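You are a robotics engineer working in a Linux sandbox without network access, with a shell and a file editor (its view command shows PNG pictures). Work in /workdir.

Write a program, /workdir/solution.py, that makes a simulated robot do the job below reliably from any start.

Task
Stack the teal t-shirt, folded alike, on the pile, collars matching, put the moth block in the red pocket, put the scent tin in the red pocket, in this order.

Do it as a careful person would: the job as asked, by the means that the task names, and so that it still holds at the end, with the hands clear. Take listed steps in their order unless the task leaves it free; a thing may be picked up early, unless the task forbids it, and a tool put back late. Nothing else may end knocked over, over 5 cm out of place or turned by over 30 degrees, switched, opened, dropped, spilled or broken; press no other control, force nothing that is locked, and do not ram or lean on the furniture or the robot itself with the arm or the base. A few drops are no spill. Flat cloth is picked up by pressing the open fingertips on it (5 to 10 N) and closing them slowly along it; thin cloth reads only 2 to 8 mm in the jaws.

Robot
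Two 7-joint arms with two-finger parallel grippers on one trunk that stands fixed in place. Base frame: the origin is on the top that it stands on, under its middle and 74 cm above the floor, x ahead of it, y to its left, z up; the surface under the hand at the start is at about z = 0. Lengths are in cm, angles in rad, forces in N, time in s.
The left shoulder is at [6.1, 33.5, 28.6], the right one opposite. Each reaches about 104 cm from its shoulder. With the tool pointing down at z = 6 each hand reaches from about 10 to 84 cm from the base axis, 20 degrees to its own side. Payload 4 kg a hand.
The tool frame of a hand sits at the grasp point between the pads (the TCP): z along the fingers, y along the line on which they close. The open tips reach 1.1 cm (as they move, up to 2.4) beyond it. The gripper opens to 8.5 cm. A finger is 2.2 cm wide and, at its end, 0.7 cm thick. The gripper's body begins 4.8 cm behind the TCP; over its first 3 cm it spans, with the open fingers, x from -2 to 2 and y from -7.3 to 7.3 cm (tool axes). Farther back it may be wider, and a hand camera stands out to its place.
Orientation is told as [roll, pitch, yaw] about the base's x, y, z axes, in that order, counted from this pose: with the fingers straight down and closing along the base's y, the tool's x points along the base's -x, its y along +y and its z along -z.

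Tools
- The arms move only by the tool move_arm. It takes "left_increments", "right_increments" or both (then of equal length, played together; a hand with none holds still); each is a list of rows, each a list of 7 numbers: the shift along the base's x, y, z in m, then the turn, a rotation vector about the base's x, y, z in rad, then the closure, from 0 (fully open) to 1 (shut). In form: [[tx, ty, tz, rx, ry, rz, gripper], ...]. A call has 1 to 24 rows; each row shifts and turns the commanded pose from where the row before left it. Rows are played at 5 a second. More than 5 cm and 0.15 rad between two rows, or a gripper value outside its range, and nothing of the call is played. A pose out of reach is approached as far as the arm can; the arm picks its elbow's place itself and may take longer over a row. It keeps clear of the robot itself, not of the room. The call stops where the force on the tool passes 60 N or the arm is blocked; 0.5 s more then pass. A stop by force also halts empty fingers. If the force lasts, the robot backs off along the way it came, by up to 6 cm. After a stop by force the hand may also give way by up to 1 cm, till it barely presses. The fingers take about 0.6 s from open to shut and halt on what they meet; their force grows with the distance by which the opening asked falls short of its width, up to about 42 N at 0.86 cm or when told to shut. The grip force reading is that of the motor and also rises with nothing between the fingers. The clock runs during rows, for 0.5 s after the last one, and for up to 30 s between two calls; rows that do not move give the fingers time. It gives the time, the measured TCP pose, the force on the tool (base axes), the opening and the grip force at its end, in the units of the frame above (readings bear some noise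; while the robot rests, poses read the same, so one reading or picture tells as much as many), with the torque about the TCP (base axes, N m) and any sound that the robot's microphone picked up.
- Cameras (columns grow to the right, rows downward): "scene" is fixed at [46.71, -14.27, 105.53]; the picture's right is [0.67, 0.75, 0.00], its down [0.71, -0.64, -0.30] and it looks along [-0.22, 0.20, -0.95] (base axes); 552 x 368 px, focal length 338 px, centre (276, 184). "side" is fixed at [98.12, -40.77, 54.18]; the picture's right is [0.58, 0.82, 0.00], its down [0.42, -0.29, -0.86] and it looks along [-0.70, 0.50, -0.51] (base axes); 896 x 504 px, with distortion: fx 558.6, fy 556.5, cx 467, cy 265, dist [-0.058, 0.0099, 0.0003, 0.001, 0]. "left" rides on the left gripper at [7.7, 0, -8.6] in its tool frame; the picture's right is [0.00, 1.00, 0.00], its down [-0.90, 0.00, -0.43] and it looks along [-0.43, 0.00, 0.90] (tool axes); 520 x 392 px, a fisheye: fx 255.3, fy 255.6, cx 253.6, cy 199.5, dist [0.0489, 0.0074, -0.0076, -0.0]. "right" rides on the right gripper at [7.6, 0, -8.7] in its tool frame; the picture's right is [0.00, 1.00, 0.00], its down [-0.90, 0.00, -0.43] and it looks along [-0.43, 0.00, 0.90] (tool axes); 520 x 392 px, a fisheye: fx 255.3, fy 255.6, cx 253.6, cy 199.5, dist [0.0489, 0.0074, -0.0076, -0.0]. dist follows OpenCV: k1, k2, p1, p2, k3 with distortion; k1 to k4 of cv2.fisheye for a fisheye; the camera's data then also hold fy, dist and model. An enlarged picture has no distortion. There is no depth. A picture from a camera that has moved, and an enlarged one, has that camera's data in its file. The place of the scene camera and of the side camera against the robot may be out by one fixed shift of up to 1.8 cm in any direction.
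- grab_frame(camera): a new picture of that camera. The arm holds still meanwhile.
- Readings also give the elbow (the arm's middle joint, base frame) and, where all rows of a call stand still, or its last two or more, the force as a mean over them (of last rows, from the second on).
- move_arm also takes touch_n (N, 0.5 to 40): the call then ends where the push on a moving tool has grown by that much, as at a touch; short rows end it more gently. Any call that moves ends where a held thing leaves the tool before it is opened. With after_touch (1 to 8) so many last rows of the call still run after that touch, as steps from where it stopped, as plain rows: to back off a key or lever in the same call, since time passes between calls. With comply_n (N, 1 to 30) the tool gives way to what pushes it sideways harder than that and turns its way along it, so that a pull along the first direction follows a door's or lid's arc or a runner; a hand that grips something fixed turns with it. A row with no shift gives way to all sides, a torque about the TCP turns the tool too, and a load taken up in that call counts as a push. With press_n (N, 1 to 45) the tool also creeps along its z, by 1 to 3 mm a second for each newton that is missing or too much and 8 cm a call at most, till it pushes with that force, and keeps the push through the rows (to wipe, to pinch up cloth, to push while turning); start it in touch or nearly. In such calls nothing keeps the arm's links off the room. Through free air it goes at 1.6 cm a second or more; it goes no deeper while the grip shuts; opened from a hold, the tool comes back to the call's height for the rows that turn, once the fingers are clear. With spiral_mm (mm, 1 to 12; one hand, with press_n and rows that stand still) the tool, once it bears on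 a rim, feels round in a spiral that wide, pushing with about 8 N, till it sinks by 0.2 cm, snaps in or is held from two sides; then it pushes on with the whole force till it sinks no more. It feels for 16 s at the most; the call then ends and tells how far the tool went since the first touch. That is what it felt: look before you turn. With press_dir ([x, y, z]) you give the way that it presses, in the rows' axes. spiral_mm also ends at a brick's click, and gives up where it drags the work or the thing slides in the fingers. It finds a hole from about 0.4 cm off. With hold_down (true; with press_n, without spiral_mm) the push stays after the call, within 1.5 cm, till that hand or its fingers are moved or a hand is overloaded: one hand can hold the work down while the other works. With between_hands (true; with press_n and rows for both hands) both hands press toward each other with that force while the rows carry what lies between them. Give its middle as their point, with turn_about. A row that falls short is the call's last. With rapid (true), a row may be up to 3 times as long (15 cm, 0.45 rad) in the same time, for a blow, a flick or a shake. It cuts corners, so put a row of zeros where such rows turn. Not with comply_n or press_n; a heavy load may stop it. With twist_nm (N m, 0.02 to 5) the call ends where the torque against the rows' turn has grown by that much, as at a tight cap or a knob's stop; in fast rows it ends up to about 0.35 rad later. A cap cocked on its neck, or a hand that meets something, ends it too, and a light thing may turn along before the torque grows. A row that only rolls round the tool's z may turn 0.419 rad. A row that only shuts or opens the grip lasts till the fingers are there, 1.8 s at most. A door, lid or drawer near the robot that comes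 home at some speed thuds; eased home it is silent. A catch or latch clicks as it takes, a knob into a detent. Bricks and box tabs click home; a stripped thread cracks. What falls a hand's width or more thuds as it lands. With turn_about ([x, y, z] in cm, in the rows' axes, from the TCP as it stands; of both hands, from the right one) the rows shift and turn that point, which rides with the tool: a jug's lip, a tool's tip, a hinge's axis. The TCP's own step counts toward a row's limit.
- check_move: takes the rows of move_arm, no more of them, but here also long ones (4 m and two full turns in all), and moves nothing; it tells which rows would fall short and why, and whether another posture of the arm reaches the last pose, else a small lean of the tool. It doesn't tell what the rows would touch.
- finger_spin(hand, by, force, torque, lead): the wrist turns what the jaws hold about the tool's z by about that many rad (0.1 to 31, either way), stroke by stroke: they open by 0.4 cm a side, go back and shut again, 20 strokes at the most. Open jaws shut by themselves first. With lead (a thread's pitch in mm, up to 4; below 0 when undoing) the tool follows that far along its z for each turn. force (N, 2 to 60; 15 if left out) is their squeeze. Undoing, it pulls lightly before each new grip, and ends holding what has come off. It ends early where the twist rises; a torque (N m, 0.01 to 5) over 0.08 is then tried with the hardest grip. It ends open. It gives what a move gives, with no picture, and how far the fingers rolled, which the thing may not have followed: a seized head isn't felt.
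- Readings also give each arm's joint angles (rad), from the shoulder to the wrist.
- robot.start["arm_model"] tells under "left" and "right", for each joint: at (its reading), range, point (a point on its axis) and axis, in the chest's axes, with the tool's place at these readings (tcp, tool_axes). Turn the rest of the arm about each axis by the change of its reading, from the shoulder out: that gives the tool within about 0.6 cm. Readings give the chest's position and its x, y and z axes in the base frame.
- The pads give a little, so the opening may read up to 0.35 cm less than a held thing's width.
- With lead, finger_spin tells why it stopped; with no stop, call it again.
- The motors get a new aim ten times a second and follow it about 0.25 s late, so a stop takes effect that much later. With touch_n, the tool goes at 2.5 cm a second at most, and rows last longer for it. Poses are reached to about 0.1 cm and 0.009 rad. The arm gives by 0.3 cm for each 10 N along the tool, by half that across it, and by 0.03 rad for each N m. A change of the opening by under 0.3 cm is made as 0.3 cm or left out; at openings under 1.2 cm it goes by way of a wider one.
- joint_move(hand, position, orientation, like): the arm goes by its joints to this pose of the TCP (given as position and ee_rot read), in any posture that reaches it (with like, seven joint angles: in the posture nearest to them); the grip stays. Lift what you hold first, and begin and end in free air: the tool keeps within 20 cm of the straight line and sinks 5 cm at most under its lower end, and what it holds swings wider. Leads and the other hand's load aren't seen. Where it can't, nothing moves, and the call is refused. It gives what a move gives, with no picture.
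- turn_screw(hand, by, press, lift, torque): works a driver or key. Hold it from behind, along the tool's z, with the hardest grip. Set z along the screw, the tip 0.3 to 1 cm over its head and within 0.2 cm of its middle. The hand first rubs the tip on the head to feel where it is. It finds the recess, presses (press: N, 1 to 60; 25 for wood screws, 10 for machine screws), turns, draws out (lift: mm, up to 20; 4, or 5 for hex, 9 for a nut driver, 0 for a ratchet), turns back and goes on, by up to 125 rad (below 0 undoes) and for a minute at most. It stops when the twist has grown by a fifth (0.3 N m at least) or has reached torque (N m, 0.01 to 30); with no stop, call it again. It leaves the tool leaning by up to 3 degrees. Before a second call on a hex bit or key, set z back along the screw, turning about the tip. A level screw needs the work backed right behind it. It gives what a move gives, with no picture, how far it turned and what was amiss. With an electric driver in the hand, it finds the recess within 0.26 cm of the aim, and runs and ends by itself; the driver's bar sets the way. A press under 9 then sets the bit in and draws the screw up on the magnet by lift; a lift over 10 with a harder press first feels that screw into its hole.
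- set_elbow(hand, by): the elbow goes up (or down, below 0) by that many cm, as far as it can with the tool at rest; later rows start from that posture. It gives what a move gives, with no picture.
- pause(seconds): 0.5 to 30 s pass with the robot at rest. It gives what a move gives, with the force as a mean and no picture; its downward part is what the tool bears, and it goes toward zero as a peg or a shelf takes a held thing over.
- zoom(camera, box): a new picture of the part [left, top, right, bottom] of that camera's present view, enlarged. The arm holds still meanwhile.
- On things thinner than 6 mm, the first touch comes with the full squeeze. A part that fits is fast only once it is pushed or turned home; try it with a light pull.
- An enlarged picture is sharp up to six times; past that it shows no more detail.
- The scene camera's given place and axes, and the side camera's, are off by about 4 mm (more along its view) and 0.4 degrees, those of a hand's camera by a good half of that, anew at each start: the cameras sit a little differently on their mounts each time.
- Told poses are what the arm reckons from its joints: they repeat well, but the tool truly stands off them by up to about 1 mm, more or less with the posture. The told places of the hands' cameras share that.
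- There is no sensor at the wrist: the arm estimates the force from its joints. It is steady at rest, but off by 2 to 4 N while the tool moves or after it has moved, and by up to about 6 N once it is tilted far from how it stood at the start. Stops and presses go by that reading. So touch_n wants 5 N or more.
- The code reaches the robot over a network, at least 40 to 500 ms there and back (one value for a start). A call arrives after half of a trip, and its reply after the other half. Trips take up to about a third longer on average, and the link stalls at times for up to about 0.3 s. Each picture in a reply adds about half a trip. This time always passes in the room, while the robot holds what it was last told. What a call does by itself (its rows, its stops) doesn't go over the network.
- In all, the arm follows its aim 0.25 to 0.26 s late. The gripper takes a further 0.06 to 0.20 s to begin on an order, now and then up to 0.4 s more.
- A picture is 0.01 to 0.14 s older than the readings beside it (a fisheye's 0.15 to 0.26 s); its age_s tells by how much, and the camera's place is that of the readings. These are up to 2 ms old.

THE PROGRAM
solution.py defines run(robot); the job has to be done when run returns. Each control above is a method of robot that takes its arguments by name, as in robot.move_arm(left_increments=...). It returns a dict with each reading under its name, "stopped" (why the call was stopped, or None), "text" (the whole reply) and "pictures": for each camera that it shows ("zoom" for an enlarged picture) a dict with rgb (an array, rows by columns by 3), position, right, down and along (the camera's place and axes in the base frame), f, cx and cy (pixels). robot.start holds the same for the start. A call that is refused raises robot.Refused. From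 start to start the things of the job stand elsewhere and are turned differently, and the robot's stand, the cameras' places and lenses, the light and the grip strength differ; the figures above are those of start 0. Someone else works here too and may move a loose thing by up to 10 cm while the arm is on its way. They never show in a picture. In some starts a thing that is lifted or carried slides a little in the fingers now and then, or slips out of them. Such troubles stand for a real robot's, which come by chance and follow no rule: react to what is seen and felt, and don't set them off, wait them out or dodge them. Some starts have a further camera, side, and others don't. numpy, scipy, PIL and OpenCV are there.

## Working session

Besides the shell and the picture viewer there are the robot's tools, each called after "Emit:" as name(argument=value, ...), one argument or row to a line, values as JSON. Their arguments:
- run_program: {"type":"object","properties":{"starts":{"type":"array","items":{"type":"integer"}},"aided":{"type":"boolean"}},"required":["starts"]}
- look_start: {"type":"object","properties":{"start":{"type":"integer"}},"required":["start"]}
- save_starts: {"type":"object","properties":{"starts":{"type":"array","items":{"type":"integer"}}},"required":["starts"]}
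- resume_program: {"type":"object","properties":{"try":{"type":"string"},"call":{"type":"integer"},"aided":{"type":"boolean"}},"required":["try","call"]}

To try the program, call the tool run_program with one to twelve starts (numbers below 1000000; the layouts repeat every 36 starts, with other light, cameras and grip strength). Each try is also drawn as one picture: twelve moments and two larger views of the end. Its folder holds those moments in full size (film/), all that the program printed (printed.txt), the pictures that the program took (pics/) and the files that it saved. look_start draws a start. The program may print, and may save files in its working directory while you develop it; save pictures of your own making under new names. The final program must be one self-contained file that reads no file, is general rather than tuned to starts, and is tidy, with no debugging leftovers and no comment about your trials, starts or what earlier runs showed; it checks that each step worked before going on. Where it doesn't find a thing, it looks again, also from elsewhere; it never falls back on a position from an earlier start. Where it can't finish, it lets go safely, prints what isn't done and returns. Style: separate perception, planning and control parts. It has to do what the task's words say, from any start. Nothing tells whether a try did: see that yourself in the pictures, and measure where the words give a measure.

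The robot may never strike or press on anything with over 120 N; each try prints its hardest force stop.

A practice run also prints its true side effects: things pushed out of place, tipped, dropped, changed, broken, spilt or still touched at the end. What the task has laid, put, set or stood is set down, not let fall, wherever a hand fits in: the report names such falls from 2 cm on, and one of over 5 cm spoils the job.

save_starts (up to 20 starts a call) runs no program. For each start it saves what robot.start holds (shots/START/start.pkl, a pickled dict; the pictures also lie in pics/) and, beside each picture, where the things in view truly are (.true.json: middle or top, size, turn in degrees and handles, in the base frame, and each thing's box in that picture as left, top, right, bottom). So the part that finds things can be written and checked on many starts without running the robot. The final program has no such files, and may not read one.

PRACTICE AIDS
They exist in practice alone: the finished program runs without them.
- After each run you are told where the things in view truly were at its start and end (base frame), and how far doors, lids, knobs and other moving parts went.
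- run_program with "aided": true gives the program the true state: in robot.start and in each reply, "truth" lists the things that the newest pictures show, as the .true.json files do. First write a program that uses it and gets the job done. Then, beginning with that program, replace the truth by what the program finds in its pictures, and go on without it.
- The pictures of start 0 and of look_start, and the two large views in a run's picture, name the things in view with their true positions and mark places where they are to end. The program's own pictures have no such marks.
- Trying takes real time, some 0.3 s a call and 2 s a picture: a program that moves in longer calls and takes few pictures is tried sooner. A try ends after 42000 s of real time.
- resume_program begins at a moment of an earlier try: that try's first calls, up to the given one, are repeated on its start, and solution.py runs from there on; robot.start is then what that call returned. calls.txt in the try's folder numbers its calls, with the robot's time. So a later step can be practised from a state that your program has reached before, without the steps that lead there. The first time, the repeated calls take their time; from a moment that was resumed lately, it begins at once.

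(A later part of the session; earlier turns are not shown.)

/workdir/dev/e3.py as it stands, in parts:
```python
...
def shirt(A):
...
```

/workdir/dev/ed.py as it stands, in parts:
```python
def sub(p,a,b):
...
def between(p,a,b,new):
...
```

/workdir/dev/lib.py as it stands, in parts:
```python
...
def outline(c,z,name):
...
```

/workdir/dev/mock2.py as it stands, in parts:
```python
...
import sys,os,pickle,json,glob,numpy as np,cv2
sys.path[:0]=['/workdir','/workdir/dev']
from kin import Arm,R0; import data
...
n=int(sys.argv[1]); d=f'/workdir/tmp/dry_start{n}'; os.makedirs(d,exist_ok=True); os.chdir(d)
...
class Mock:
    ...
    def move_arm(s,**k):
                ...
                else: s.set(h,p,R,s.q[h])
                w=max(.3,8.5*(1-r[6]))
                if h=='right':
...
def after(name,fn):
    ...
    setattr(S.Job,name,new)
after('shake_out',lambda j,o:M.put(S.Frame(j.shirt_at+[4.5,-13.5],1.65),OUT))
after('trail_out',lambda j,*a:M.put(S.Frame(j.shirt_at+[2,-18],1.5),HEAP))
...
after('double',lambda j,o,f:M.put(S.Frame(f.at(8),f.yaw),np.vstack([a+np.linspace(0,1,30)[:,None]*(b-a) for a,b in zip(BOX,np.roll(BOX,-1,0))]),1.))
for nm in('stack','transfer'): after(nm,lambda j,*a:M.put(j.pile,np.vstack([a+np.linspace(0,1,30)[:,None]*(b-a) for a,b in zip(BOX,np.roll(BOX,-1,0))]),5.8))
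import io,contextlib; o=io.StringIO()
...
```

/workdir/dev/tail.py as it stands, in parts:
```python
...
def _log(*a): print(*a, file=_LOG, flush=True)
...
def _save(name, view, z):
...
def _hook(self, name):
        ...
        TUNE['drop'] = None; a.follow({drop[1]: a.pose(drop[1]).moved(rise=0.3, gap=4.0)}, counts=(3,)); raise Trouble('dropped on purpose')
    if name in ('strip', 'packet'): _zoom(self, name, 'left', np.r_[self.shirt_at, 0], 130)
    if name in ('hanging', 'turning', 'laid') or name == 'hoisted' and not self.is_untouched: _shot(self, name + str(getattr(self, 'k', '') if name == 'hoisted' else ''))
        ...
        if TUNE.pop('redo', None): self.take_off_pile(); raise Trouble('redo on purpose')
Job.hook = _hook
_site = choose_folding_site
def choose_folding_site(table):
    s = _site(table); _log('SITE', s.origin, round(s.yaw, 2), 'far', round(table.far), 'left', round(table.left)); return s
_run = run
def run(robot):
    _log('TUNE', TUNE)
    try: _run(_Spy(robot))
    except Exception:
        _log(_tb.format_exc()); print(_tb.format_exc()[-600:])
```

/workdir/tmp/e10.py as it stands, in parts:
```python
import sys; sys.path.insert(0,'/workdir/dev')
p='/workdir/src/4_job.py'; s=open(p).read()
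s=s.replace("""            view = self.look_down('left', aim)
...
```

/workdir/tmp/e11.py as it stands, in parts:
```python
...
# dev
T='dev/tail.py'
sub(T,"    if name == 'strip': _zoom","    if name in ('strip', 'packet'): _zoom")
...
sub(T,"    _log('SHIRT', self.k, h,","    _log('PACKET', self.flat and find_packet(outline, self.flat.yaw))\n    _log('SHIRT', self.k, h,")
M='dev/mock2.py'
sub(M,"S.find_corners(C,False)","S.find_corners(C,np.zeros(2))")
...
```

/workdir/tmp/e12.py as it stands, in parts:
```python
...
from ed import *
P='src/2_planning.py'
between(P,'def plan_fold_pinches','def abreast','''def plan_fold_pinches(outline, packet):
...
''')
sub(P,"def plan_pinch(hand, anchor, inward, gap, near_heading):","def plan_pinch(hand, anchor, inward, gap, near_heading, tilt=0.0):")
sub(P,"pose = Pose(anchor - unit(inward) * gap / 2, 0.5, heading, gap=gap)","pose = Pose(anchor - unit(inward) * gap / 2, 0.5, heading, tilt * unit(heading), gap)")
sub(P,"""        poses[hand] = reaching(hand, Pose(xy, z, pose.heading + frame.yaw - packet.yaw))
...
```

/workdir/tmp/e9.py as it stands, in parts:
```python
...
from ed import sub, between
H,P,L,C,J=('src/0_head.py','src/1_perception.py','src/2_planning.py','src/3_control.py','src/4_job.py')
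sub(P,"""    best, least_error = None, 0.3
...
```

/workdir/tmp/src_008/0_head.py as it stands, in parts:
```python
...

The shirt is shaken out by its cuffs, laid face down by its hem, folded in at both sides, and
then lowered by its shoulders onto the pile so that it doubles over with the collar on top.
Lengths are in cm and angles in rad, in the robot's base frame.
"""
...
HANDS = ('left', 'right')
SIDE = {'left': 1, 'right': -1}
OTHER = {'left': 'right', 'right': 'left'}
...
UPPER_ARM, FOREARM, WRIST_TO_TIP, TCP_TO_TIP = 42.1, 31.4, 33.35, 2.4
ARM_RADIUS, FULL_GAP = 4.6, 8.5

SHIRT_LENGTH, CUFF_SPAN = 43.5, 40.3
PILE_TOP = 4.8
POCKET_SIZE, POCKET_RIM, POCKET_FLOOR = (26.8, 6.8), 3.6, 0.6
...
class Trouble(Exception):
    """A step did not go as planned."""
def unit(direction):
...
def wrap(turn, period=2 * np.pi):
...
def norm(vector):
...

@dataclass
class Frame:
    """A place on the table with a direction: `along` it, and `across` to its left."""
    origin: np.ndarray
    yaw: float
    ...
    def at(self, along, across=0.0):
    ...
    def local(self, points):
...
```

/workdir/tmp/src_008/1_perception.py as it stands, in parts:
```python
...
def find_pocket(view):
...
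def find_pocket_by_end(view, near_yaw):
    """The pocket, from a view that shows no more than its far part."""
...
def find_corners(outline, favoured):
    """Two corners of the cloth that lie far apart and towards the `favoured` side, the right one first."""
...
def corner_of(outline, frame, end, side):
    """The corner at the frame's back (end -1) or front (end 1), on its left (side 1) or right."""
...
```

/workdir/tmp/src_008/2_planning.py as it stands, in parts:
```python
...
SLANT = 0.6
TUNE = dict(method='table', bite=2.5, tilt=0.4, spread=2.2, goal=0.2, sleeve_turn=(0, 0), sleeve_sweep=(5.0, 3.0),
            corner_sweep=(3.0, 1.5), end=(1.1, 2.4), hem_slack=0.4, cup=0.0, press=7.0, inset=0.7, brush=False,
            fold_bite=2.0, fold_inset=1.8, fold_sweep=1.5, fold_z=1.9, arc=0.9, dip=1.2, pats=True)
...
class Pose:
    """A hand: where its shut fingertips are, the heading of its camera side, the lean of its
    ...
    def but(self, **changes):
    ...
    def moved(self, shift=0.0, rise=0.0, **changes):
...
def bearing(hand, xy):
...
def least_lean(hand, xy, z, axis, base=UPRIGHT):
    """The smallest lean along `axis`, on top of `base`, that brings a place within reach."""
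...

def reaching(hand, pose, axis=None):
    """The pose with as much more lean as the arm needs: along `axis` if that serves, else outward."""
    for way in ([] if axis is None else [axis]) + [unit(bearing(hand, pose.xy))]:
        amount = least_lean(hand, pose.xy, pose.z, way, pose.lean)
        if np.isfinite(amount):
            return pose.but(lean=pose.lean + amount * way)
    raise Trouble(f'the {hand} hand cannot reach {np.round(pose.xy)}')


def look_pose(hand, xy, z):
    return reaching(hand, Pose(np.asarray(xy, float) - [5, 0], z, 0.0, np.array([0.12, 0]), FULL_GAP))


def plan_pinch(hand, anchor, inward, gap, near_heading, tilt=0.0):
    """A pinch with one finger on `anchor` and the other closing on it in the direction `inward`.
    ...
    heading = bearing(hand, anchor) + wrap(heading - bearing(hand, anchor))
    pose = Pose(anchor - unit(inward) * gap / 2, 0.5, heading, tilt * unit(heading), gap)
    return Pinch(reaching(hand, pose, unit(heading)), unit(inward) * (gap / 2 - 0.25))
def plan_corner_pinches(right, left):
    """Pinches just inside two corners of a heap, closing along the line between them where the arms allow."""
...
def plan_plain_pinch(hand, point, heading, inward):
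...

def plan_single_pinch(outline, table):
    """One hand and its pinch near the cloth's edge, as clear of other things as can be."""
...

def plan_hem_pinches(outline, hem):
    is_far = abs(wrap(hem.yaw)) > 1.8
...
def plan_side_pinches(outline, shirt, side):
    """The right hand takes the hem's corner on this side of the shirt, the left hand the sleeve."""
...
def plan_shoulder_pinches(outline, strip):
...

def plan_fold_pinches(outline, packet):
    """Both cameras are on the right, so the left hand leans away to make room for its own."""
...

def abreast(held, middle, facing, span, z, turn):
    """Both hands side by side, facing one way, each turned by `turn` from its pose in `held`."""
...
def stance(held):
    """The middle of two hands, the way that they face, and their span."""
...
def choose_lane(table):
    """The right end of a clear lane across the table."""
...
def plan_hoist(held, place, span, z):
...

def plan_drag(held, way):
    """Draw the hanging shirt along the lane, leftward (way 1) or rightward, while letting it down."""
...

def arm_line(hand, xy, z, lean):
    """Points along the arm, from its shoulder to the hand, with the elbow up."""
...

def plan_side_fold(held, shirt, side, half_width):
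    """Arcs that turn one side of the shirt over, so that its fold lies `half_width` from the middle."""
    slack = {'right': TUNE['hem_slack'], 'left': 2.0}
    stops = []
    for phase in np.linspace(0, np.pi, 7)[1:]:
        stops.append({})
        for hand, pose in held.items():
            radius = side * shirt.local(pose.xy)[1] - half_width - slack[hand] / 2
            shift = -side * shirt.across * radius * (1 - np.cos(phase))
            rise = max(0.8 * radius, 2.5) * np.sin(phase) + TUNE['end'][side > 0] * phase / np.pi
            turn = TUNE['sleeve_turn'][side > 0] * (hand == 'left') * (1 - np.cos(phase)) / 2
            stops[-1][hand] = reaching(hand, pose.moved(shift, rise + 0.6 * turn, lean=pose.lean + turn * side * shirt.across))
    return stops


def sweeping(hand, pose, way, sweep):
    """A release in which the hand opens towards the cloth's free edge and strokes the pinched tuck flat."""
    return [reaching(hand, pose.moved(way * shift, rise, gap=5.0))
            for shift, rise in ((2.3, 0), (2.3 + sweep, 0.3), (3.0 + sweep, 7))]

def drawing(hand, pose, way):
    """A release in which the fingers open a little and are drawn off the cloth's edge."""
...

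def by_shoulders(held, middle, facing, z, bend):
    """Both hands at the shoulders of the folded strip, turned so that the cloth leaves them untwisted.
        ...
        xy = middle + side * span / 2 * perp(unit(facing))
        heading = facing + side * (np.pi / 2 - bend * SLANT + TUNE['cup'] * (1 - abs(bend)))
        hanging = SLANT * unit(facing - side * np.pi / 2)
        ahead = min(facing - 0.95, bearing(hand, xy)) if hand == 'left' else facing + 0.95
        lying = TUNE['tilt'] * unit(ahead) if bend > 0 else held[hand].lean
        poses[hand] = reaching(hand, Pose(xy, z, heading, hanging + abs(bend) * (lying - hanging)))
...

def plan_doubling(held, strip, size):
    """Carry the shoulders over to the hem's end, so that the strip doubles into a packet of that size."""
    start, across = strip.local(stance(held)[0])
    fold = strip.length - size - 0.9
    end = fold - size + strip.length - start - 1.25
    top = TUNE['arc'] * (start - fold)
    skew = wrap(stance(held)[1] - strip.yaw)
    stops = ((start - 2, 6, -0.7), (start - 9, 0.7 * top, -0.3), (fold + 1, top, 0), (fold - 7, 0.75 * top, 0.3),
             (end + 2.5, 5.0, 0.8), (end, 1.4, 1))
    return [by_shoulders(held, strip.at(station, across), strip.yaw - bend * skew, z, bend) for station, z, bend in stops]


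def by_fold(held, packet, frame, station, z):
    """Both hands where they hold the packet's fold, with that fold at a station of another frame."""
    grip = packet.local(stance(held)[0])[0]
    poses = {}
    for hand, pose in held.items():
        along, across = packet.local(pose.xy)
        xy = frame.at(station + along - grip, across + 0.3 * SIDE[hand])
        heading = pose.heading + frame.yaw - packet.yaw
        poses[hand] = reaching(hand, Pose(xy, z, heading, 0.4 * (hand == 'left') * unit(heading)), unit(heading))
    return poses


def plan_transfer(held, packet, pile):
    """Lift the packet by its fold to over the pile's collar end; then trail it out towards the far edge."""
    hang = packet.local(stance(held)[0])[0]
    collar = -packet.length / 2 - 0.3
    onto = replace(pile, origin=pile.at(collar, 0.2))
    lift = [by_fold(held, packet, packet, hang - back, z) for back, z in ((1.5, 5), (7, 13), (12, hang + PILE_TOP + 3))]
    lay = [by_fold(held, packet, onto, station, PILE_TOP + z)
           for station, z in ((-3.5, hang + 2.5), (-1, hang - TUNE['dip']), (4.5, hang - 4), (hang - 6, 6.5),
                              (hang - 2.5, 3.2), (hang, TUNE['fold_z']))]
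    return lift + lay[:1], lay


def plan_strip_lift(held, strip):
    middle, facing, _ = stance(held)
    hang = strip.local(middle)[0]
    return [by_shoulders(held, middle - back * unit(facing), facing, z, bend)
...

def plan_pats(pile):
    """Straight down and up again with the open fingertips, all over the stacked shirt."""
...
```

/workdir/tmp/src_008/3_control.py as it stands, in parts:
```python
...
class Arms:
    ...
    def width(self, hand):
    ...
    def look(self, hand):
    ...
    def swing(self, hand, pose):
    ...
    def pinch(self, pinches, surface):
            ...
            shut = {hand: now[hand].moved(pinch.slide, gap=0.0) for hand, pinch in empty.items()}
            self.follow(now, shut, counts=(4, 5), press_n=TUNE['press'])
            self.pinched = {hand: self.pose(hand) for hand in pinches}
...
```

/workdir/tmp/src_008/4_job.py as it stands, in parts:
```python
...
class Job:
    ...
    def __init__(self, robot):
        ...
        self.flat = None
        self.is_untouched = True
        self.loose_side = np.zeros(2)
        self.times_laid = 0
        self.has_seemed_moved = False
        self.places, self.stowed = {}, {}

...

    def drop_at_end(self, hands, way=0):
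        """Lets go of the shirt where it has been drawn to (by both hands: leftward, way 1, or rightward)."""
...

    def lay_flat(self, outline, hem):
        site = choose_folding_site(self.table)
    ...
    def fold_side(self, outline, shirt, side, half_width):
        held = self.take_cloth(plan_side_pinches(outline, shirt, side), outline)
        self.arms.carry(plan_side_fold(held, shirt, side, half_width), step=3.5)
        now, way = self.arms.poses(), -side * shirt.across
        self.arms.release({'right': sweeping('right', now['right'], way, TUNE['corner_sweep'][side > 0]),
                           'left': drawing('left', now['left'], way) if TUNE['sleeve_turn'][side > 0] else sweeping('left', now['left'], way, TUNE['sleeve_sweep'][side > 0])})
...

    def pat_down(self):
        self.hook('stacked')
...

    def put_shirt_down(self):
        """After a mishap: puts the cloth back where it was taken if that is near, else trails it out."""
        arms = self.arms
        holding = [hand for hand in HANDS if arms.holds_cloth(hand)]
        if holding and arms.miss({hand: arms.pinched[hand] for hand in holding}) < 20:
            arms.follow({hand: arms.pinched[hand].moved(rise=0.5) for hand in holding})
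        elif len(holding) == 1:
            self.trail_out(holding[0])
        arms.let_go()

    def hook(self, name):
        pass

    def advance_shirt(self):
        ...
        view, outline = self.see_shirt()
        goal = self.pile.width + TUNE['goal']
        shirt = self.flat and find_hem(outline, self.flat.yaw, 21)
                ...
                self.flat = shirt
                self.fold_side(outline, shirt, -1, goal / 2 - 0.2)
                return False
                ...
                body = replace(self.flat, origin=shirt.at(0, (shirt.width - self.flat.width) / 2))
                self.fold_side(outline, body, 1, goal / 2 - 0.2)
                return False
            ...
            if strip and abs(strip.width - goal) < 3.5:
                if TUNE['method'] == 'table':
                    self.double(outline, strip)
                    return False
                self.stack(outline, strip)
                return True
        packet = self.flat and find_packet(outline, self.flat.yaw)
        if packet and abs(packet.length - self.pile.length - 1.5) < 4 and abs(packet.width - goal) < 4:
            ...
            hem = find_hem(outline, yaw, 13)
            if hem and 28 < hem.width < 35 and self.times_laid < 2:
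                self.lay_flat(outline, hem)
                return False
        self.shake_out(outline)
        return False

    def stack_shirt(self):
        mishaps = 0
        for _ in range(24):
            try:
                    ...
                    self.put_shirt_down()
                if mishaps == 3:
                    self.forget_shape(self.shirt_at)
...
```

```bash
cd /workdir; cat > tmp/e13.py <<'EOF'
import sys; sys.path.insert(0,'/workdir/dev')
from ed import *
P='src/2_planning.py'; J='src/4_job.py'; C='src/3_control.py'; H='src/0_head.py'
sub(H,'''The shirt is shaken out by its cuffs, laid face down by its hem, folded in at both sides, and
then lowered by its shoulders onto the pile so that it doubles over with the collar on top.
''','''The shirt is shaken out by its cuffs, laid face down by its hem, folded in at both sides and
doubled over with the collar on top. Then it is lifted by its fold and trailed onto the pile.
''')
between(P,"TUNE = dict(","\n\n@dataclass\nclass Pose","""TUNE = dict(bite=2.7, inset=0.9, spread=2.0, end=2.4, sweep=3.0, fold_bite=2.8, fold_inset=1.8, fold_sweep=2.0, reach=2.4,
            fold_spread=0.3)
""")
between(P,"def reaching(","def look_pose",'''def reaching(hand, pose, axis=None):
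    """The pose with as much more lean as the arm needs (along `axis` if that serves, else outward),
    and turned no farther than the wrist can."""
    for way in ([] if axis is None else [axis]) + [unit(bearing(hand, pose.xy))]:
        amount = least_lean(hand, pose.xy, pose.z, way, pose.lean)
        if np.isfinite(amount):
            lean = pose.lean + amount * way
            out = bearing(hand, pose.xy - WRIST_TO_TIP * np.sinc(norm(lean) / np.pi) * lean)
            return pose.but(lean=lean, heading=np.clip(pose.heading, out - WRIST_TURN, out + WRIST_TURN))
    raise Trouble(f'the {hand} hand cannot reach {np.round(pose.xy)}')


''')
sub(H,"ARM_RADIUS, FULL_GAP = 4.6, 8.5","ARM_RADIUS, WRIST_TURN, FULL_GAP = 4.6, 2.88, 8.5")
sub(P,"def plan_pinch(hand, anchor, inward, gap, near_heading, tilt=0.0):","def plan_pinch(hand, anchor, inward, gap, near_heading):")
sub(P,"0.5, heading, tilt * unit(heading), gap)","0.5, heading, gap=gap)")
between(P,'def plan_fold_pinches','def abreast','''def plan_fold_pinches(outline, packet, bite):
    pinches = {}
    for hand, side in SIDE.items():
        anchor = corner_of(outline, packet, 1, side) - bite * packet.along - TUNE['fold_inset'] * side * packet.across
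        pinches[hand] = plan_pinch(hand, anchor, packet.yaw + np.pi, bite + 2.0, packet.yaw + side * np.pi / 2)
    return pinches


''')
between(P,'def plan_single_pinch','def plan_hem_pinches','''def plan_single_pinch(outline, table, favoured):
    """One hand and its pinch at an end of the cloth, towards the `favoured` side and clear of other things."""
    offsets = outline - outline.mean(0)
    inward = -offsets / norm(offsets)[:, None]
    points = outline + 1.8 * inward
    best = np.argmax(3 * np.minimum(table.room(points), 4) + 0.3 * norm(offsets) + offsets @ favoured)
    hand = 'left' if points[best, 1] > -20 else 'right'
    return {hand: plan_plain_pinch(hand, points[best], bearing(hand, points[best]), inward[best])}


''')
between(P,'def plan_drag','def arm_line','''def plan_drag(held, shift):
    """Draw the hanging shirt along the lane (leftward if `shift` is positive) while letting it down."""
    middle, facing, span = stance(held)
    stops = [abreast(held, middle + [0, 0.12 * shift], facing, span, held['left'].z - 7, 0),
             abreast(held, middle + [0, shift], facing, min(span - 1, 38), 3, 0)]
    stops[-1]['right'] = reaching('right', stops[-1]['right'].but(lean=np.array([0, 0.35 * (shift > 0)])))
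    return stops


def plan_trail(hand, held, table):
    """Lift the shirt clear with one hand and trail it out leftward along the lane."""
    first = choose_lane(table) + [-6, 4]
    last = np.array([first[0], min(first[1] + (54 if hand == 'left' else 42), table.left - 5)])
    stops = ((held.xy, 40), (first, 55), (0.93 * first + 0.07 * last, 46), (0.1 * first + 0.9 * last, 4), (last, 1.5))
    return [{hand: reaching(hand, Pose(xy, z, bearing(hand, xy)))} for xy, z in stops]


''')
between(P,'def plan_side_fold','def sweeping','''def plan_side_fold(held, shirt, side, half_width):
    """Arcs that turn one side of the shirt over, so that its fold lies `half_width` from the middle.

    The second side ends higher, so as not to disturb the first."""
    slack = {'right': 0.4, 'left': 2.0}
    end = TUNE['end'] if side > 0 else 1.1
    stops = []
    for phase in np.linspace(0, np.pi, 7)[1:]:
        stops.append({})
        for hand, pose in held.items():
            radius = side * shirt.local(pose.xy)[1] - half_width - slack[hand] / 2
            shift = -side * shirt.across * radius * (1 - np.cos(phase))
            rise = max(0.8 * radius, 2.5) * np.sin(phase) + end * phase / np.pi
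            stops[-1][hand] = reaching(hand, pose.moved(shift, rise))
    return stops


''')
between(P,'def drawing','def by_shoulders','')
sub(P," + TUNE['cup'] * (1 - abs(bend))","")
sub(P,"TUNE['tilt']","0.4")
between(P,'def plan_doubling','def plan_pats','''def plan_doubling(held, strip, size):
    """Carry the shoulders over to the hem's end, so that the strip doubles into a packet of that size."""
    start, across = strip.local(stance(held)[0])
    fold = strip.length - size - 0.9
    end = fold - size + strip.length - start - TUNE['reach']
    top = 0.85 * (start - fold)
    skew = wrap(stance(held)[1] - strip.yaw)
    stops = ((start - 2, 6, -0.7), (start - 9, 0.7 * top, -0.3), (fold + 1, top, 0), (fold - 7, 0.75 * top, 0.3),
             (end + 2.5, 5.0, 0.8), (end, 1.4, 1))
    return [by_shoulders(held, strip.at(station, across), strip.yaw - bend * skew, z, bend)
            for station, z, bend in stops]


def by_fold(held, packet, frame, station, z):
    """Both hands as they hold the packet's fold, brought to a station along a frame."""
    grip = packet.local(stance(held)[0])[0]
    poses = {}
    for hand, side in SIDE.items():
        along, across = packet.local(held[hand].xy)
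        xy = frame.at(station + along - grip, across + TUNE['fold_spread'] * side)
        poses[hand] = reaching(hand, Pose(xy, z, frame.yaw + side * np.pi / 2))
    return poses


def plan_packet_lift(held, packet):
    hang = packet.local(stance(held)[0])[0]
    return [by_fold(held, packet, packet, hang - back, z)
            for back, z in ((1.5, 5), (7, 13), (10, hang + PILE_TOP + 3))]


def plan_stacking(held, packet, pile):
    """Hang the packet before the pile's collar end, then trail it out towards the far edge."""
    hang = packet.local(stance(held)[0])[0]
    collar_end = replace(pile, origin=pile.at(0.2 - packet.length / 2, -0.2))
    stops = ((-3.5, hang + 2.5), (-1, hang - 1.2), (4.5, hang - 4), (hang - 6, 6.5), (hang - 2.5, 3.2), (hang, 2.0))
    return [by_fold(held, packet, collar_end, station, PILE_TOP + z) for station, z in stops]


''')
sub(C,"TUNE['press']","7")

between(J,"        self.is_untouched = True\n","        self.has_seemed_moved = False\n        self.places","""        self.is_untouched = True
        self.loose_side = np.zeros(2)
        self.times_laid = self.times_shaken = self.thin_grips = 0
""")
between(J,"    def drop_at_end","    def lay_flat",'''    def drop_at_end(self, hands, way):
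        """Lets go of the shirt where it has been drawn to, leftward (way 1) or rightward."""
        self.arms.release({hand: [self.arms.pose(hand).moved(rise=rise, gap=7.0) for rise in (0, 7)] for hand in hands})
        self.forget_shape(choose_lane(self.table) + [0, 22])
        self.loose_side = np.array([0, -way])

    def forget_shape(self, shirt_at):
        self.shirt_at, self.flat, self.is_untouched = shirt_at, None, False
        self.loose_side, self.times_laid, self.thin_grips = np.zeros(2), 0, 0

    def open_up(self, outline):
        """Shakes the shirt out by two corners, in turns with trailing it out by its loose end."""
        right, left = find_corners(outline, self.loose_side)
        room = self.table.room(np.array([right.at(2), left.at(2)])).min()
        is_two_handed = self.times_shaken % 5 not in (1, 2) and room > 3.5 and norm(left.origin - right.origin) > 21
        if is_two_handed:
            self.shake_out(outline, plan_corner_pinches(right, left))
        else:
            self.fetch(plan_single_pinch(outline, self.table, self.loose_side))
        self.times_shaken += 1

    def shake_out(self, outline, pinches):
        """Hangs the shirt from two corners (in a heap that is untouched, its cuffs) and lays it along the lane."""
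        held = self.take_cloth(pinches, outline, hover=10.0)
        span, z = (CUFF_SPAN, 36) if self.is_untouched else (min(stance(held)[2] - 1, 44), 42)
        self.arms.carry(plan_hoist(held, choose_lane(self.table), span, z))
        if not self.is_untouched:
            self.arms.stretch(46)
        self.hook('hoisted')
        self.arms.carry(plan_drag(self.arms.poses(), 33 if self.is_untouched else 41))
        self.drop_at_end(HANDS, 1)

    def fetch(self, pinches):
        """Takes the shirt with one hand, feeling for how high it lies, and trails it out."""
        (hand, pinch), = pinches.items()
        self.park(OTHER[hand], 56)
        self.arms.swing(hand, reaching(hand, pinch.pose.but(z=14.0)))
        self.arms.follow({hand: pinch.pose}, touch_n=8)
        self.arms.pinch(pinches, max(self.arms.pose(hand).z - 0.5, 0.0))
        self.trail_out(hand)

    def trail_out(self, hand):
        self.park(OTHER[hand], 56)
        self.arms.carry(plan_trail(hand, self.arms.pose(hand), self.table))
        self.drop_at_end([hand], 1)

    def turn_over(self, outline, hem):
        held = self.take_cloth(plan_hem_pinches(outline, hem), outline)
        self.arms.carry(plan_hoist(held, choose_lane(self.table) + [-3, 43], stance(held)[2] + 1, 45))
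        self.arms.carry(plan_drag(self.arms.poses(), -41))
        self.drop_at_end(HANDS, -1)

''')
between(J,"        self.arms.release({'right': sweeping('right'","    def pat_down",'''        sweeps = {'right': 1.5, 'left': TUNE['sweep']} if side > 0 else {'right': 3.0, 'left': 5.0}
        self.arms.release({hand: sweeping(hand, now[hand], way, sweeps[hand]) for hand in HANDS})

    def double(self, outline, strip):
        self.hook('strip')
        held = self.take_cloth(plan_shoulder_pinches(outline, strip), outline, surface=0.4)
        stops = plan_doubling(held, strip, self.pile.length + 1.5)
        self.arms.carry(stops[:1], step=3.5)
        self.shirt_at = strip.at(8)
        self.arms.carry(stops[1:], step=3.5)
        self.arms.release({hand: sweeping(hand, pose, -unit(strip.yaw - SIDE[hand] * SLANT), 2.5)
                           for hand, pose in self.arms.poses().items()})

    def take_packet(self, outline, packet):
        """Lifts the packet by its fold; if the fingers hold no more than its outer layers, puts it back."""
        held = self.take_cloth(plan_fold_pinches(outline, packet, TUNE['fold_bite'] + 0.4 * self.thin_grips), outline, surface=0.4)
        lift = plan_packet_lift(held, packet)
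        self.arms.carry(lift[:1], step=4.0)
        if min(self.arms.width(hand) for hand in HANDS) < TUNE.pop('least', 0.4) and self.thin_grips < 2:
            self.thin_grips += 1
            self.arms.follow({hand: pose.moved(0.5 * packet.along, 1.0) for hand, pose in held.items()})
            self.release_fold(packet)
            raise Trouble('the fingers caught only some layers of the fold')
        return held, lift[1:]

    def release_fold(self, frame):
        self.arms.release({hand: sweeping(hand, pose, frame.along, TUNE['fold_sweep'])
                           for hand, pose in self.arms.poses().items()})

    def transfer(self, outline, packet):
        self.hook('packet')
        self.update_tray(self.look_down('right', self.pile.at(0, 4), 38.0))
        held, lift = self.take_packet(outline, packet)
        before_pile = plan_stacking(held, packet, self.pile)[0]
        self.arms.carry(lift + [before_pile], step=4.0)
        self.hook('hanging')
        self.follow_pocket(find_pocket_by_end(self.arms.look('right'), self.pocket.yaw))
        self.arms.carry(plan_stacking(held, packet, self.pile), step=2.5)
        self.hook('laid')
        self.release_fold(self.pile)
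        self.forget_shape(self.pile.origin)

''')
between(J,"    def put_shirt_down","    def hook",'''    def put_shirt_down(self):
        """After a mishap: cloth that is still held high goes back to where it was taken, or is trailed out."""
        arms = self.arms
        holding = [hand for hand in HANDS if arms.holds_cloth(hand)]
        if any(arms.pose(hand).z > 7 for hand in holding):
            if arms.miss({hand: arms.pinched[hand] for hand in holding}) < 20:
                arms.follow({hand: arms.pinched[hand].moved(rise=0.5) for hand in holding})
            elif len(holding) == 1:
                self.trail_out(holding[0])
        arms.let_go()

''')
sub(J,"goal = self.pile.width + TUNE['goal']","goal = self.pile.width")
sub(J,"self.fold_side(outline, shirt, -1, goal / 2 - 0.2)","self.fold_side(outline, shirt, -1, goal / 2 - 0.4)")
sub(J,"self.fold_side(outline, body, 1, goal / 2 - 0.2)","self.fold_side(outline, body, 1, goal / 2 + 0.3)")
sub(J,"""                if TUNE['method'] == 'table':
                    self.double(outline, strip)
                    return False
                self.stack(outline, strip)
                return True
""","""                self.double(outline, strip)
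                return False
""")
sub(J,"28 < hem.width < 35","26 < hem.width < 35")
sub(J,"        self.shake_out(outline)\n        return False","        self.open_up(outline)\n        return False")
sub(J,"                if mishaps == 3:","                if mishaps == 4:")
sub(J,"for _ in range(24):","for _ in range(32):")
sub('dev/mock2.py',"after('shake_out',lambda j,o:","after('shake_out',lambda j,*o:")
sub('dev/mock2.py',"for nm in('stack','transfer'):","for nm in('transfer',):")
sub('dev/mock2.py',"w=max(.3,8.5*(1-r[6]))","w=max(.5,8.5*(1-r[6]))")
sub('dev/tail.py',"    if name in ('strip', 'packet')","""    if name == 'hanging':
        v = a.look('right'); _save('hanging', v, POCKET_RIM); _log('POCKET', self.pocket, find_pocket(v), find_pocket_by_end(v, self.pocket.yaw))
    if name == 'strip' and TUNE.get('until') == 'strip' and not drop: raise RuntimeError('far enough')
    if name in ('strip', 'packet')""")
EOF
python3 tmp/e13.py; grep -n "TUNE" src/*.py | cut -c1-150
```

```text
src/2_planning.py:11:TUNE = dict(bite=2.7, inset=0.9, spread=2.0, end=2.4, sweep=3.0, fold_bite=2.8, fold_inset=1.8, fold_sweep=2.0, reach=2.4,
src/2_planning.py:168:        anchor = corner - TUNE['bite'] * unit(outward) - TUNE['inset'] * side * strip.across
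src/2_planning.py:169:        pinches[hand] = plan_pinch(hand, anchor, outward + np.pi, TUNE['bite'] + 1.5, outward + side * np.pi / 2)
src/2_planning.py:176:        anchor = corner_of(outline, packet, 1, side) - bite * packet.along - TUNE['fold_inset'] * side * packet.across
src/2_planning.py:293:    end = TUNE['end'] if side > 0 else 1.1
src/2_planning.py:315:    span = stance(held)[2] + 0.6 + (TUNE['spread'] - 0.6) * max(bend, 0)
src/2_planning.py:331:    end = fold - size + strip.length - start - TUNE['reach']
src/2_planning.py:346:        xy = frame.at(station + along - grip, across + TUNE['fold_spread'] * side)
src/4_job.py:172:        sweeps = {'right': 1.5, 'left': TUNE['sweep']} if side > 0 else {'right': 3.0, 'left': 5.0}
src/4_job.py:187:        held = self.take_cloth(plan_fold_pinches(outline, packet, TUNE['fold_bite'] + 0.4 * self.thin_grips), outline, surface=0.4)
src/4_job.py:190:        if min(self.arms.width(hand) for hand in HANDS) < TUNE.pop('least', 0.4) and self.thin_grips < 2:
src/4_job.py:198:        self.arms.release({hand: sweeping(hand, pose, frame.along, TUNE['fold_sweep'])
```

```bash
cd /workdir; cat > tmp/e14.py <<'EOF'
import sys; sys.path.insert(0,'/workdir/dev')
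from ed import *
J='src/4_job.py'
sub(J,"        self.times_laid = self.times_shaken = self.thin_grips = 0\n","        self.times_laid = self.thin_grips = self.trails_due = self.times_shaken = 0\n")
between(J,"    def open_up","    def shake_out",'''    def open_up(self, outline):
        """Shakes the shirt out by two corners; a folded or tangled one is first trailed out by its loose end."""
        right, left = find_corners(outline, self.loose_side)
        room = self.table.room(np.array([right.at(2), left.at(2)])).min()
        if self.trails_due or room < 3.5 or norm(left.origin - right.origin) < 21:
            self.fetch(plan_single_pinch(outline, self.table, self.loose_side))
            self.trails_due, self.times_shaken = max(self.trails_due - 1, 0), 0
        else:
            self.shake_out(outline, plan_corner_pinches(right, left))
            self.times_shaken += 1
            self.trails_due = 2 * (self.times_shaken == 3)

''')
sub(J,"""        held = self.take_cloth(plan_side_pinches(outline, shirt, side), outline)
""","""        held = self.take_cloth(plan_side_pinches(outline, shirt, side), outline)
        self.trails_due = 2
""")
sub(J,"""                self.trail_out(holding[0])
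""","""                self.trail_out(holding[0])
                self.trails_due = max(self.trails_due, 1)
""")
sub('dev/tail.py',"    if name == 'strip' and TUNE.get('until') == 'strip' and not drop: raise RuntimeError('far enough')\n","")
sub('dev/tail.py',"Job.hook = _hook\n","""Job.hook = _hook
_fold = Job.fold_side
def _fold_side(self, *a):
    if TUNE.get('until_flat') and not TUNE.get('drop') and not TUNE.get('redo'): raise RuntimeError('far enough')
    _fold(self, *a)
Job.fold_side = _fold_side
""")
sub('dev/tail.py',"print(_tb.format_exc()[-600:])","print(_tb.format_exc()[-120:])")
EOF
python3 tmp/e14.py
cat > dev/v9.py <<'EOF'
VARIANTS = {
 2: dict(),
 3: dict(),
 4: dict(end=3.0, sweep=4.5),
 13: dict(),
 14: dict(fold_inset=1.3),
 16: dict(),
 18: dict(least=2.0),
 19: dict(end=3.0, sweep=4.5, fold_inset=2.4),
 8: dict(drop=('hoisted', 'left'), until_flat=True, cap=6500),
 6: dict(drop=('hoisted', 'right'), until_flat=True, cap=6500),
 12: dict(drop=('hem up', 'right'), until_flat=True, cap=6500),
 15: dict(drop=('hem up', 'left'), until_flat=True, cap=6500),
}
EOF
python3 dev/build.py dev dev/v9.py; time bash dev/mockall.sh  | cut -c1-200 | head -90
```

```text
0 Done. |  [26. 18.] 0.1 far 71 left 62 clock 113
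     ('double', 'right short') [19.  6.  4.] 0.8 0.09 q[ 1.2  0.6  0.   2.3 -3.   0.2  0.9]
     ('pat_down', 'right j7') 2.86
1 Done. |  [23.  4.] 0.3 far 71 left 55 clock 111
2 Done. |  [24. 10.] 0.4 far 71 left 69 clock 113
3 Done. |  [24.  0.] 0.3 far 71 left 47 clock 113
4 Done. |  [24.  0.] 0.3 far 71 left 45 clock 114
5 Done. |  [24.  0.] 0.3 far 71 left 58 clock 113
6 Trying again: dropped on purpose. | Stopped: the t-shirt could not be folded neatly. Not done: stacking the teal t-shirt on the pile; putting the moth block in the red pocket; putting the scent tin 
7 Done. |  [26.  4.] 0.2 far 71 left 53 clock 112
8 Trying again: dropped on purpose. | Stopped: the t-shirt could not be folded neatly. Not done: stacking the teal t-shirt on the pile; putting the moth block in the red pocket; putting the scent tin 
9 Done. |  [19.  6.] 0.5 far 61 left 55 clock 112
     ('double', 'left j7') -2.85
     ('see_shirt', 'left j7') -2.86
     ('transfer', 'left j7') -2.97
10 Done. |  [26. 18.] 0.0 far 71 left 66 clock 112
11 Done. |  [24.  2.] 0.2 far 71 left 44 clock 114
12 Trying again: dropped on purpose. | Stopped: the t-shirt could not be folded neatly. Not done: stacking the teal t-shirt on the pile; putting the moth block in the red pocket; putting the scent tin
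     ('shake_out', 'arms') 3.0 ('upper', 'fore') L[48. 45. 12.] R[29. 37. 12.]
13 Done. |  [24.  0.] 0.3 far 71 left 59 clock 115
     ('transfer', 'left j7') -2.87
14 Done. |  [16.  5.] 0.2 far 61 left 55 clock 111
     ('pat_down', 'right j7') 2.91
15 Trying again: dropped on purpose. | Stopped: the t-shirt could not be folded neatly. Not done: stacking the teal t-shirt on the pile; putting the moth block in the red pocket; putting the scent tin
16 Done. |  [21.  7.] 0.7 far 61 left 57 clock 114
     ('double', 'left j7') -2.96
     ('see_shirt', 'left j7') -2.86
     ('transfer', 'left j7') -2.97
17 Done. |  [26. 17.] 0.1 far 71 left 61 clock 113
     ('double', 'right short') [19.  5.  4.] 1.1 0.10 q[ 1.2  0.6  0.   2.3 -2.8  0.1  0.8]
18 Trying again: the fingers caught only some layers of the fold. | Done. |  [24.  0.] 0.3 far 71 left 48 clock 127
     ('transfer', 'left j7') -2.87
19 Done. |  [26. 16.] 0.2 far 71 left 68 clock 112
     ('double', 'right short') [20.  4.  4.] 0.8 0.08 q[ 1.2  0.6  0.   2.4 -2.9  0.2  0.9]
     ('pat_down', 'right j7') 2.93
real	1m1.976s
user	1m51.423s
sys	0m10.182s
```

```bash
cd /workdir; for s in 0 1 3 9 13 16 11 18; do echo == $s; grep -E "carry<double|release<double" runs/008_start$s/log.txt | tail -2 | sed -E 's/ w [0-9.]+ g [0-9.]+//g; s/real [0-9]+ sim//; s/STOP[^|]*//' | cut -c14-250; grep -A1 -E "release<double" runs/008_start$s/log.txt | tail -1 | cut -c1-150; done; grep -h "REFUSED" runs/00[5-8]_*/log.txt | sed -E 's/#[0-9]+//' | sort | uniq -c
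```

```text
== 0
arry<double move_arm  4.0   | l [23.6 25.4 3.8] F [0.9 -0.6 2.2] q [0.3 0.5 0.1 2.5 -0.4 0.4 -1.0] | r [24.4 9.9 3.6] F [2.0 -0.4 2.1] q [1.0 0.7 -0.2 2.2 -1.1 -0.2 -0.9]
elease<double move_arm  3.1   | l [18.8 28.0 10.6] F [0.3 1.7 -0.9] q [0.4 0.3 0.2 2.5 -0.2 0.7 -1.1] | r [20.1 6.4 10.6] F [1.7 0.4 -0.7] q [1.1 0.4 -0.2 2.3 -1.9 -0.2 -0.2]
#84 [2611s] rise<look_down<see_shirt move_arm real 3 sim 1.0   | l [18.9 28.0 14.4] w 5.03 g 0.1 F [-0.7 1.4 -0.9] q [0.4 0.1 0.2 2.4 -0.1 0.9 -1.2] |
== 1
arry<double move_arm  4.7   | l [19.3 10.9 3.9] F [-0.8 -0.5 0.5] q [1.0 0.5 0.0 2.5 -0.0 0.1 -2.3] | r [24.1 -4.2 3.7] F [-1.5 0.8 2.8] q [0.3 0.7 -0.8 2.5 -1.1 -0.4 -0.4]
elease<double move_arm  2.4   | l [14.0 12.5 10.9] F [0.6 0.4 0.0] q [1.2 0.2 0.0 2.5 0.0 0.4 -2.5] | r [20.8 -8.3 10.8] F [0.6 0.6 -0.7] q [0.1 0.5 -1.1 2.5 -2.2 -0.4 0.6]
#84 [2753s] rise<look_down<see_shirt move_arm real 2 sim 0.9   | l [14.0 12.6 14.3] w 5.06 g 0.1 F [1.2 0.0 -0.8] q [1.2 0.1 0.0 2.4 0.0 0.6 -2.5] | r
== 3
arry<double move_arm  4.4   | l [20.6 5.3 3.8] F [1.3 -0.6 3.2] q [0.4 0.7 -0.9 2.5 -1.5 -0.6 -1.0] | r [27.0 -9.8 3.6] F [-1.1 -0.5 1.1] q [0.2 0.6 -0.5 2.5 -0.7 -0.1 -0.4]
elease<double move_arm  2.8   | l [15.3 6.9 10.8] F [0.9 -1.4 2.3] q [0.3 0.5 -1.2 2.5 -2.0 -0.6 -0.7] | r [23.6 -13.9 10.7] F [-1.1 -0.7 0.9] q [0.5 0.2 -0.1 2.5 -0.6 0.4 -0.6]
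#84 [2599s] rise<look_down<see_shirt move_arm real 3 sim 0.8   | l [15.3 6.9 14.5] w 5.0 g 0.1 F [-0.5 0.0 0.5] q [0.1 0.5 -1.5 2.4 -2.2 -0.7 -0.5] | 
== 9
arry<double move_arm  4.6   | l [13.7 10.0 3.7] F [2.0 0.3 1.2] q [-1.3 -0.6 -2.2 2.5 -1.2 0.5 -1.5] | r [21.9 -3.4 3.7] F [0.7 0.8 4.7] q [0.3 0.7 -0.7 2.5 -0.9 -0.3 -0.3]
elease<double move_arm  2.4   | l [8.2 10.5 10.8] F [1.5 -0.9 0.3] q [-0.8 -0.5 -1.8 2.4 -0.7 0.7 -2.1] | r [19.5 -8.2 10.7] F [1.1 0.8 1.9] q [0.9 0.2 0.1 2.5 -0.8 0.3 -0.4]
#80 [2754s] rise<look_down<see_shirt move_arm real 4 sim 1.0   | l [8.1 10.5 14.4] w 4.97 g 0.0 F [1.7 -0.5 -0.8] q [-0.5 -0.4 -1.6 2.4 -0.6 0.8 -2.2]
== 13
arry<double move_arm  5.0   | l [19.3 6.5 3.7] F [0.6 -0.5 1.1] q [1.1 0.5 -0.0 2.5 -0.4 -0.0 -2.1] | r [25.5 -8.2 3.8] F [1.6 0.2 0.7] q [0.1 0.7 -0.8 2.5 -1.2 -0.3 -0.1]
elease<double move_arm  2.5   | l [14.1 8.0 10.7] F [0.6 0.0 -0.3] q [1.7 0.2 0.5 2.5 -0.3 0.3 -2.3] | r [22.2 -12.4 10.7] F [1.2 -2.0 0.0] q [-0.2 0.6 -1.2 2.5 -2.3 -0.5 0.9]
#81 [2763s] rise<look_down<see_shirt move_arm real 3 sim 1.1   | l [14.0 8.0 14.4] w 5.0 g 0.1 F [1.3 -0.3 0.1] q [1.9 0.1 0.6 2.4 -0.1 0.5 -2.6] | r 
== 16
arry<double move_arm  4.6   | l [14.8 11.8 3.8] F [0.3 0.7 1.7] q [-1.4 -0.6 -2.3 2.5 -1.0 0.5 -1.7] | r [24.4 0.1 3.7] F [-0.3 0.3 3.8] q [0.4 0.7 -0.6 2.4 -0.6 -0.1 -0.5]
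elease<double move_arm  2.2   | l [9.3 11.3 10.8] F [0.7 0.3 0.1] q [-0.9 -0.4 -1.9 2.4 -0.6 0.7 -2.2] | r [22.9 -5.3 10.6] F [1.0 0.3 2.4] q [0.2 0.4 -0.7 2.5 -0.5 0.1 -0.5]
#80 [2728s] rise<look_down<see_shirt move_arm real 4 sim 0.9   | l [9.3 11.3 14.5] w 5.0 g 0.0 F [-0.7 0.1 0.9] q [-0.7 -0.4 -1.8 2.4 -0.5 0.8 -2.4] |
== 11
arry<double move_arm  1.2   | l [58.4 16.9 7.8] F [-0.1 1.1 0.9] q [0.1 0.8 -0.1 1.5 -0.1 0.8 -2.3] | r [61.2 2.7 8.0] F [-0.1 -0.7 0.9] q [0.7 1.0 0.4 1.0 -0.5 1.2 -2.0]
arry<double move_arm  4.2 | l [19.7 9.6 3.8] F [1.6 0.9 0.3] q [1.0 0.5 0.0 2.5 -0.0 0.1 -2.2] | r [23.0 -6.1 3.7] F [0.8 -0.4 -0.7] q [0.5 0.6 -0.6 2.5 -1.2 -0.3 -0.5]
== 18
arry<double move_arm  1.1   | l [57.2 17.9 7.9] F [0.6 0.5 -0.5] q [0.1 0.7 -0.1 1.6 -0.1 0.7 -2.4] | r [61.0 5.3 7.9] F [0.1 -0.6 -0.3] q [0.7 1.0 0.3 0.9 -0.5 1.2 -2.0]
arry<double move_arm  4.4   | l [18.8 5.4 3.7] F [1.5 -1.3 0.4] q [1.1 0.5 -0.1 2.5 -0.3 -0.1 -2.2] | r [24.6 -8.5 3.7] F [-0.2 -0.9 0.2] q [0.3 0.6 -0.5 2.5 -1.2 -0.1 -0.1]
      1  joint_move ['swing', '_low_look', '_hook'] REFUSED it found no way there; nothing moved
      2  joint_move ['swing', 'look_down', 'see_shirt'] REFUSED it found no way there; nothing moved
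      2  joint_move ['swing', 'park', 'trail_out'] REFUSED it found no way there; nothing moved
      4  joint_move ['swing', 'take_cloth', 'fold_side'] REFUSED it found no way there; nothing moved
     34  joint_move ['swing', 'take_cloth', 'lay_flat'] REFUSED it found no way there; nothing moved
     24  joint_move ['swing', 'take_cloth', 'shake_out'] REFUSED it found no way there; nothing moved
      2  joint_move ['swing', 'take_cloth', 'transfer'] REFUSED it found no way there; nothing moved
```

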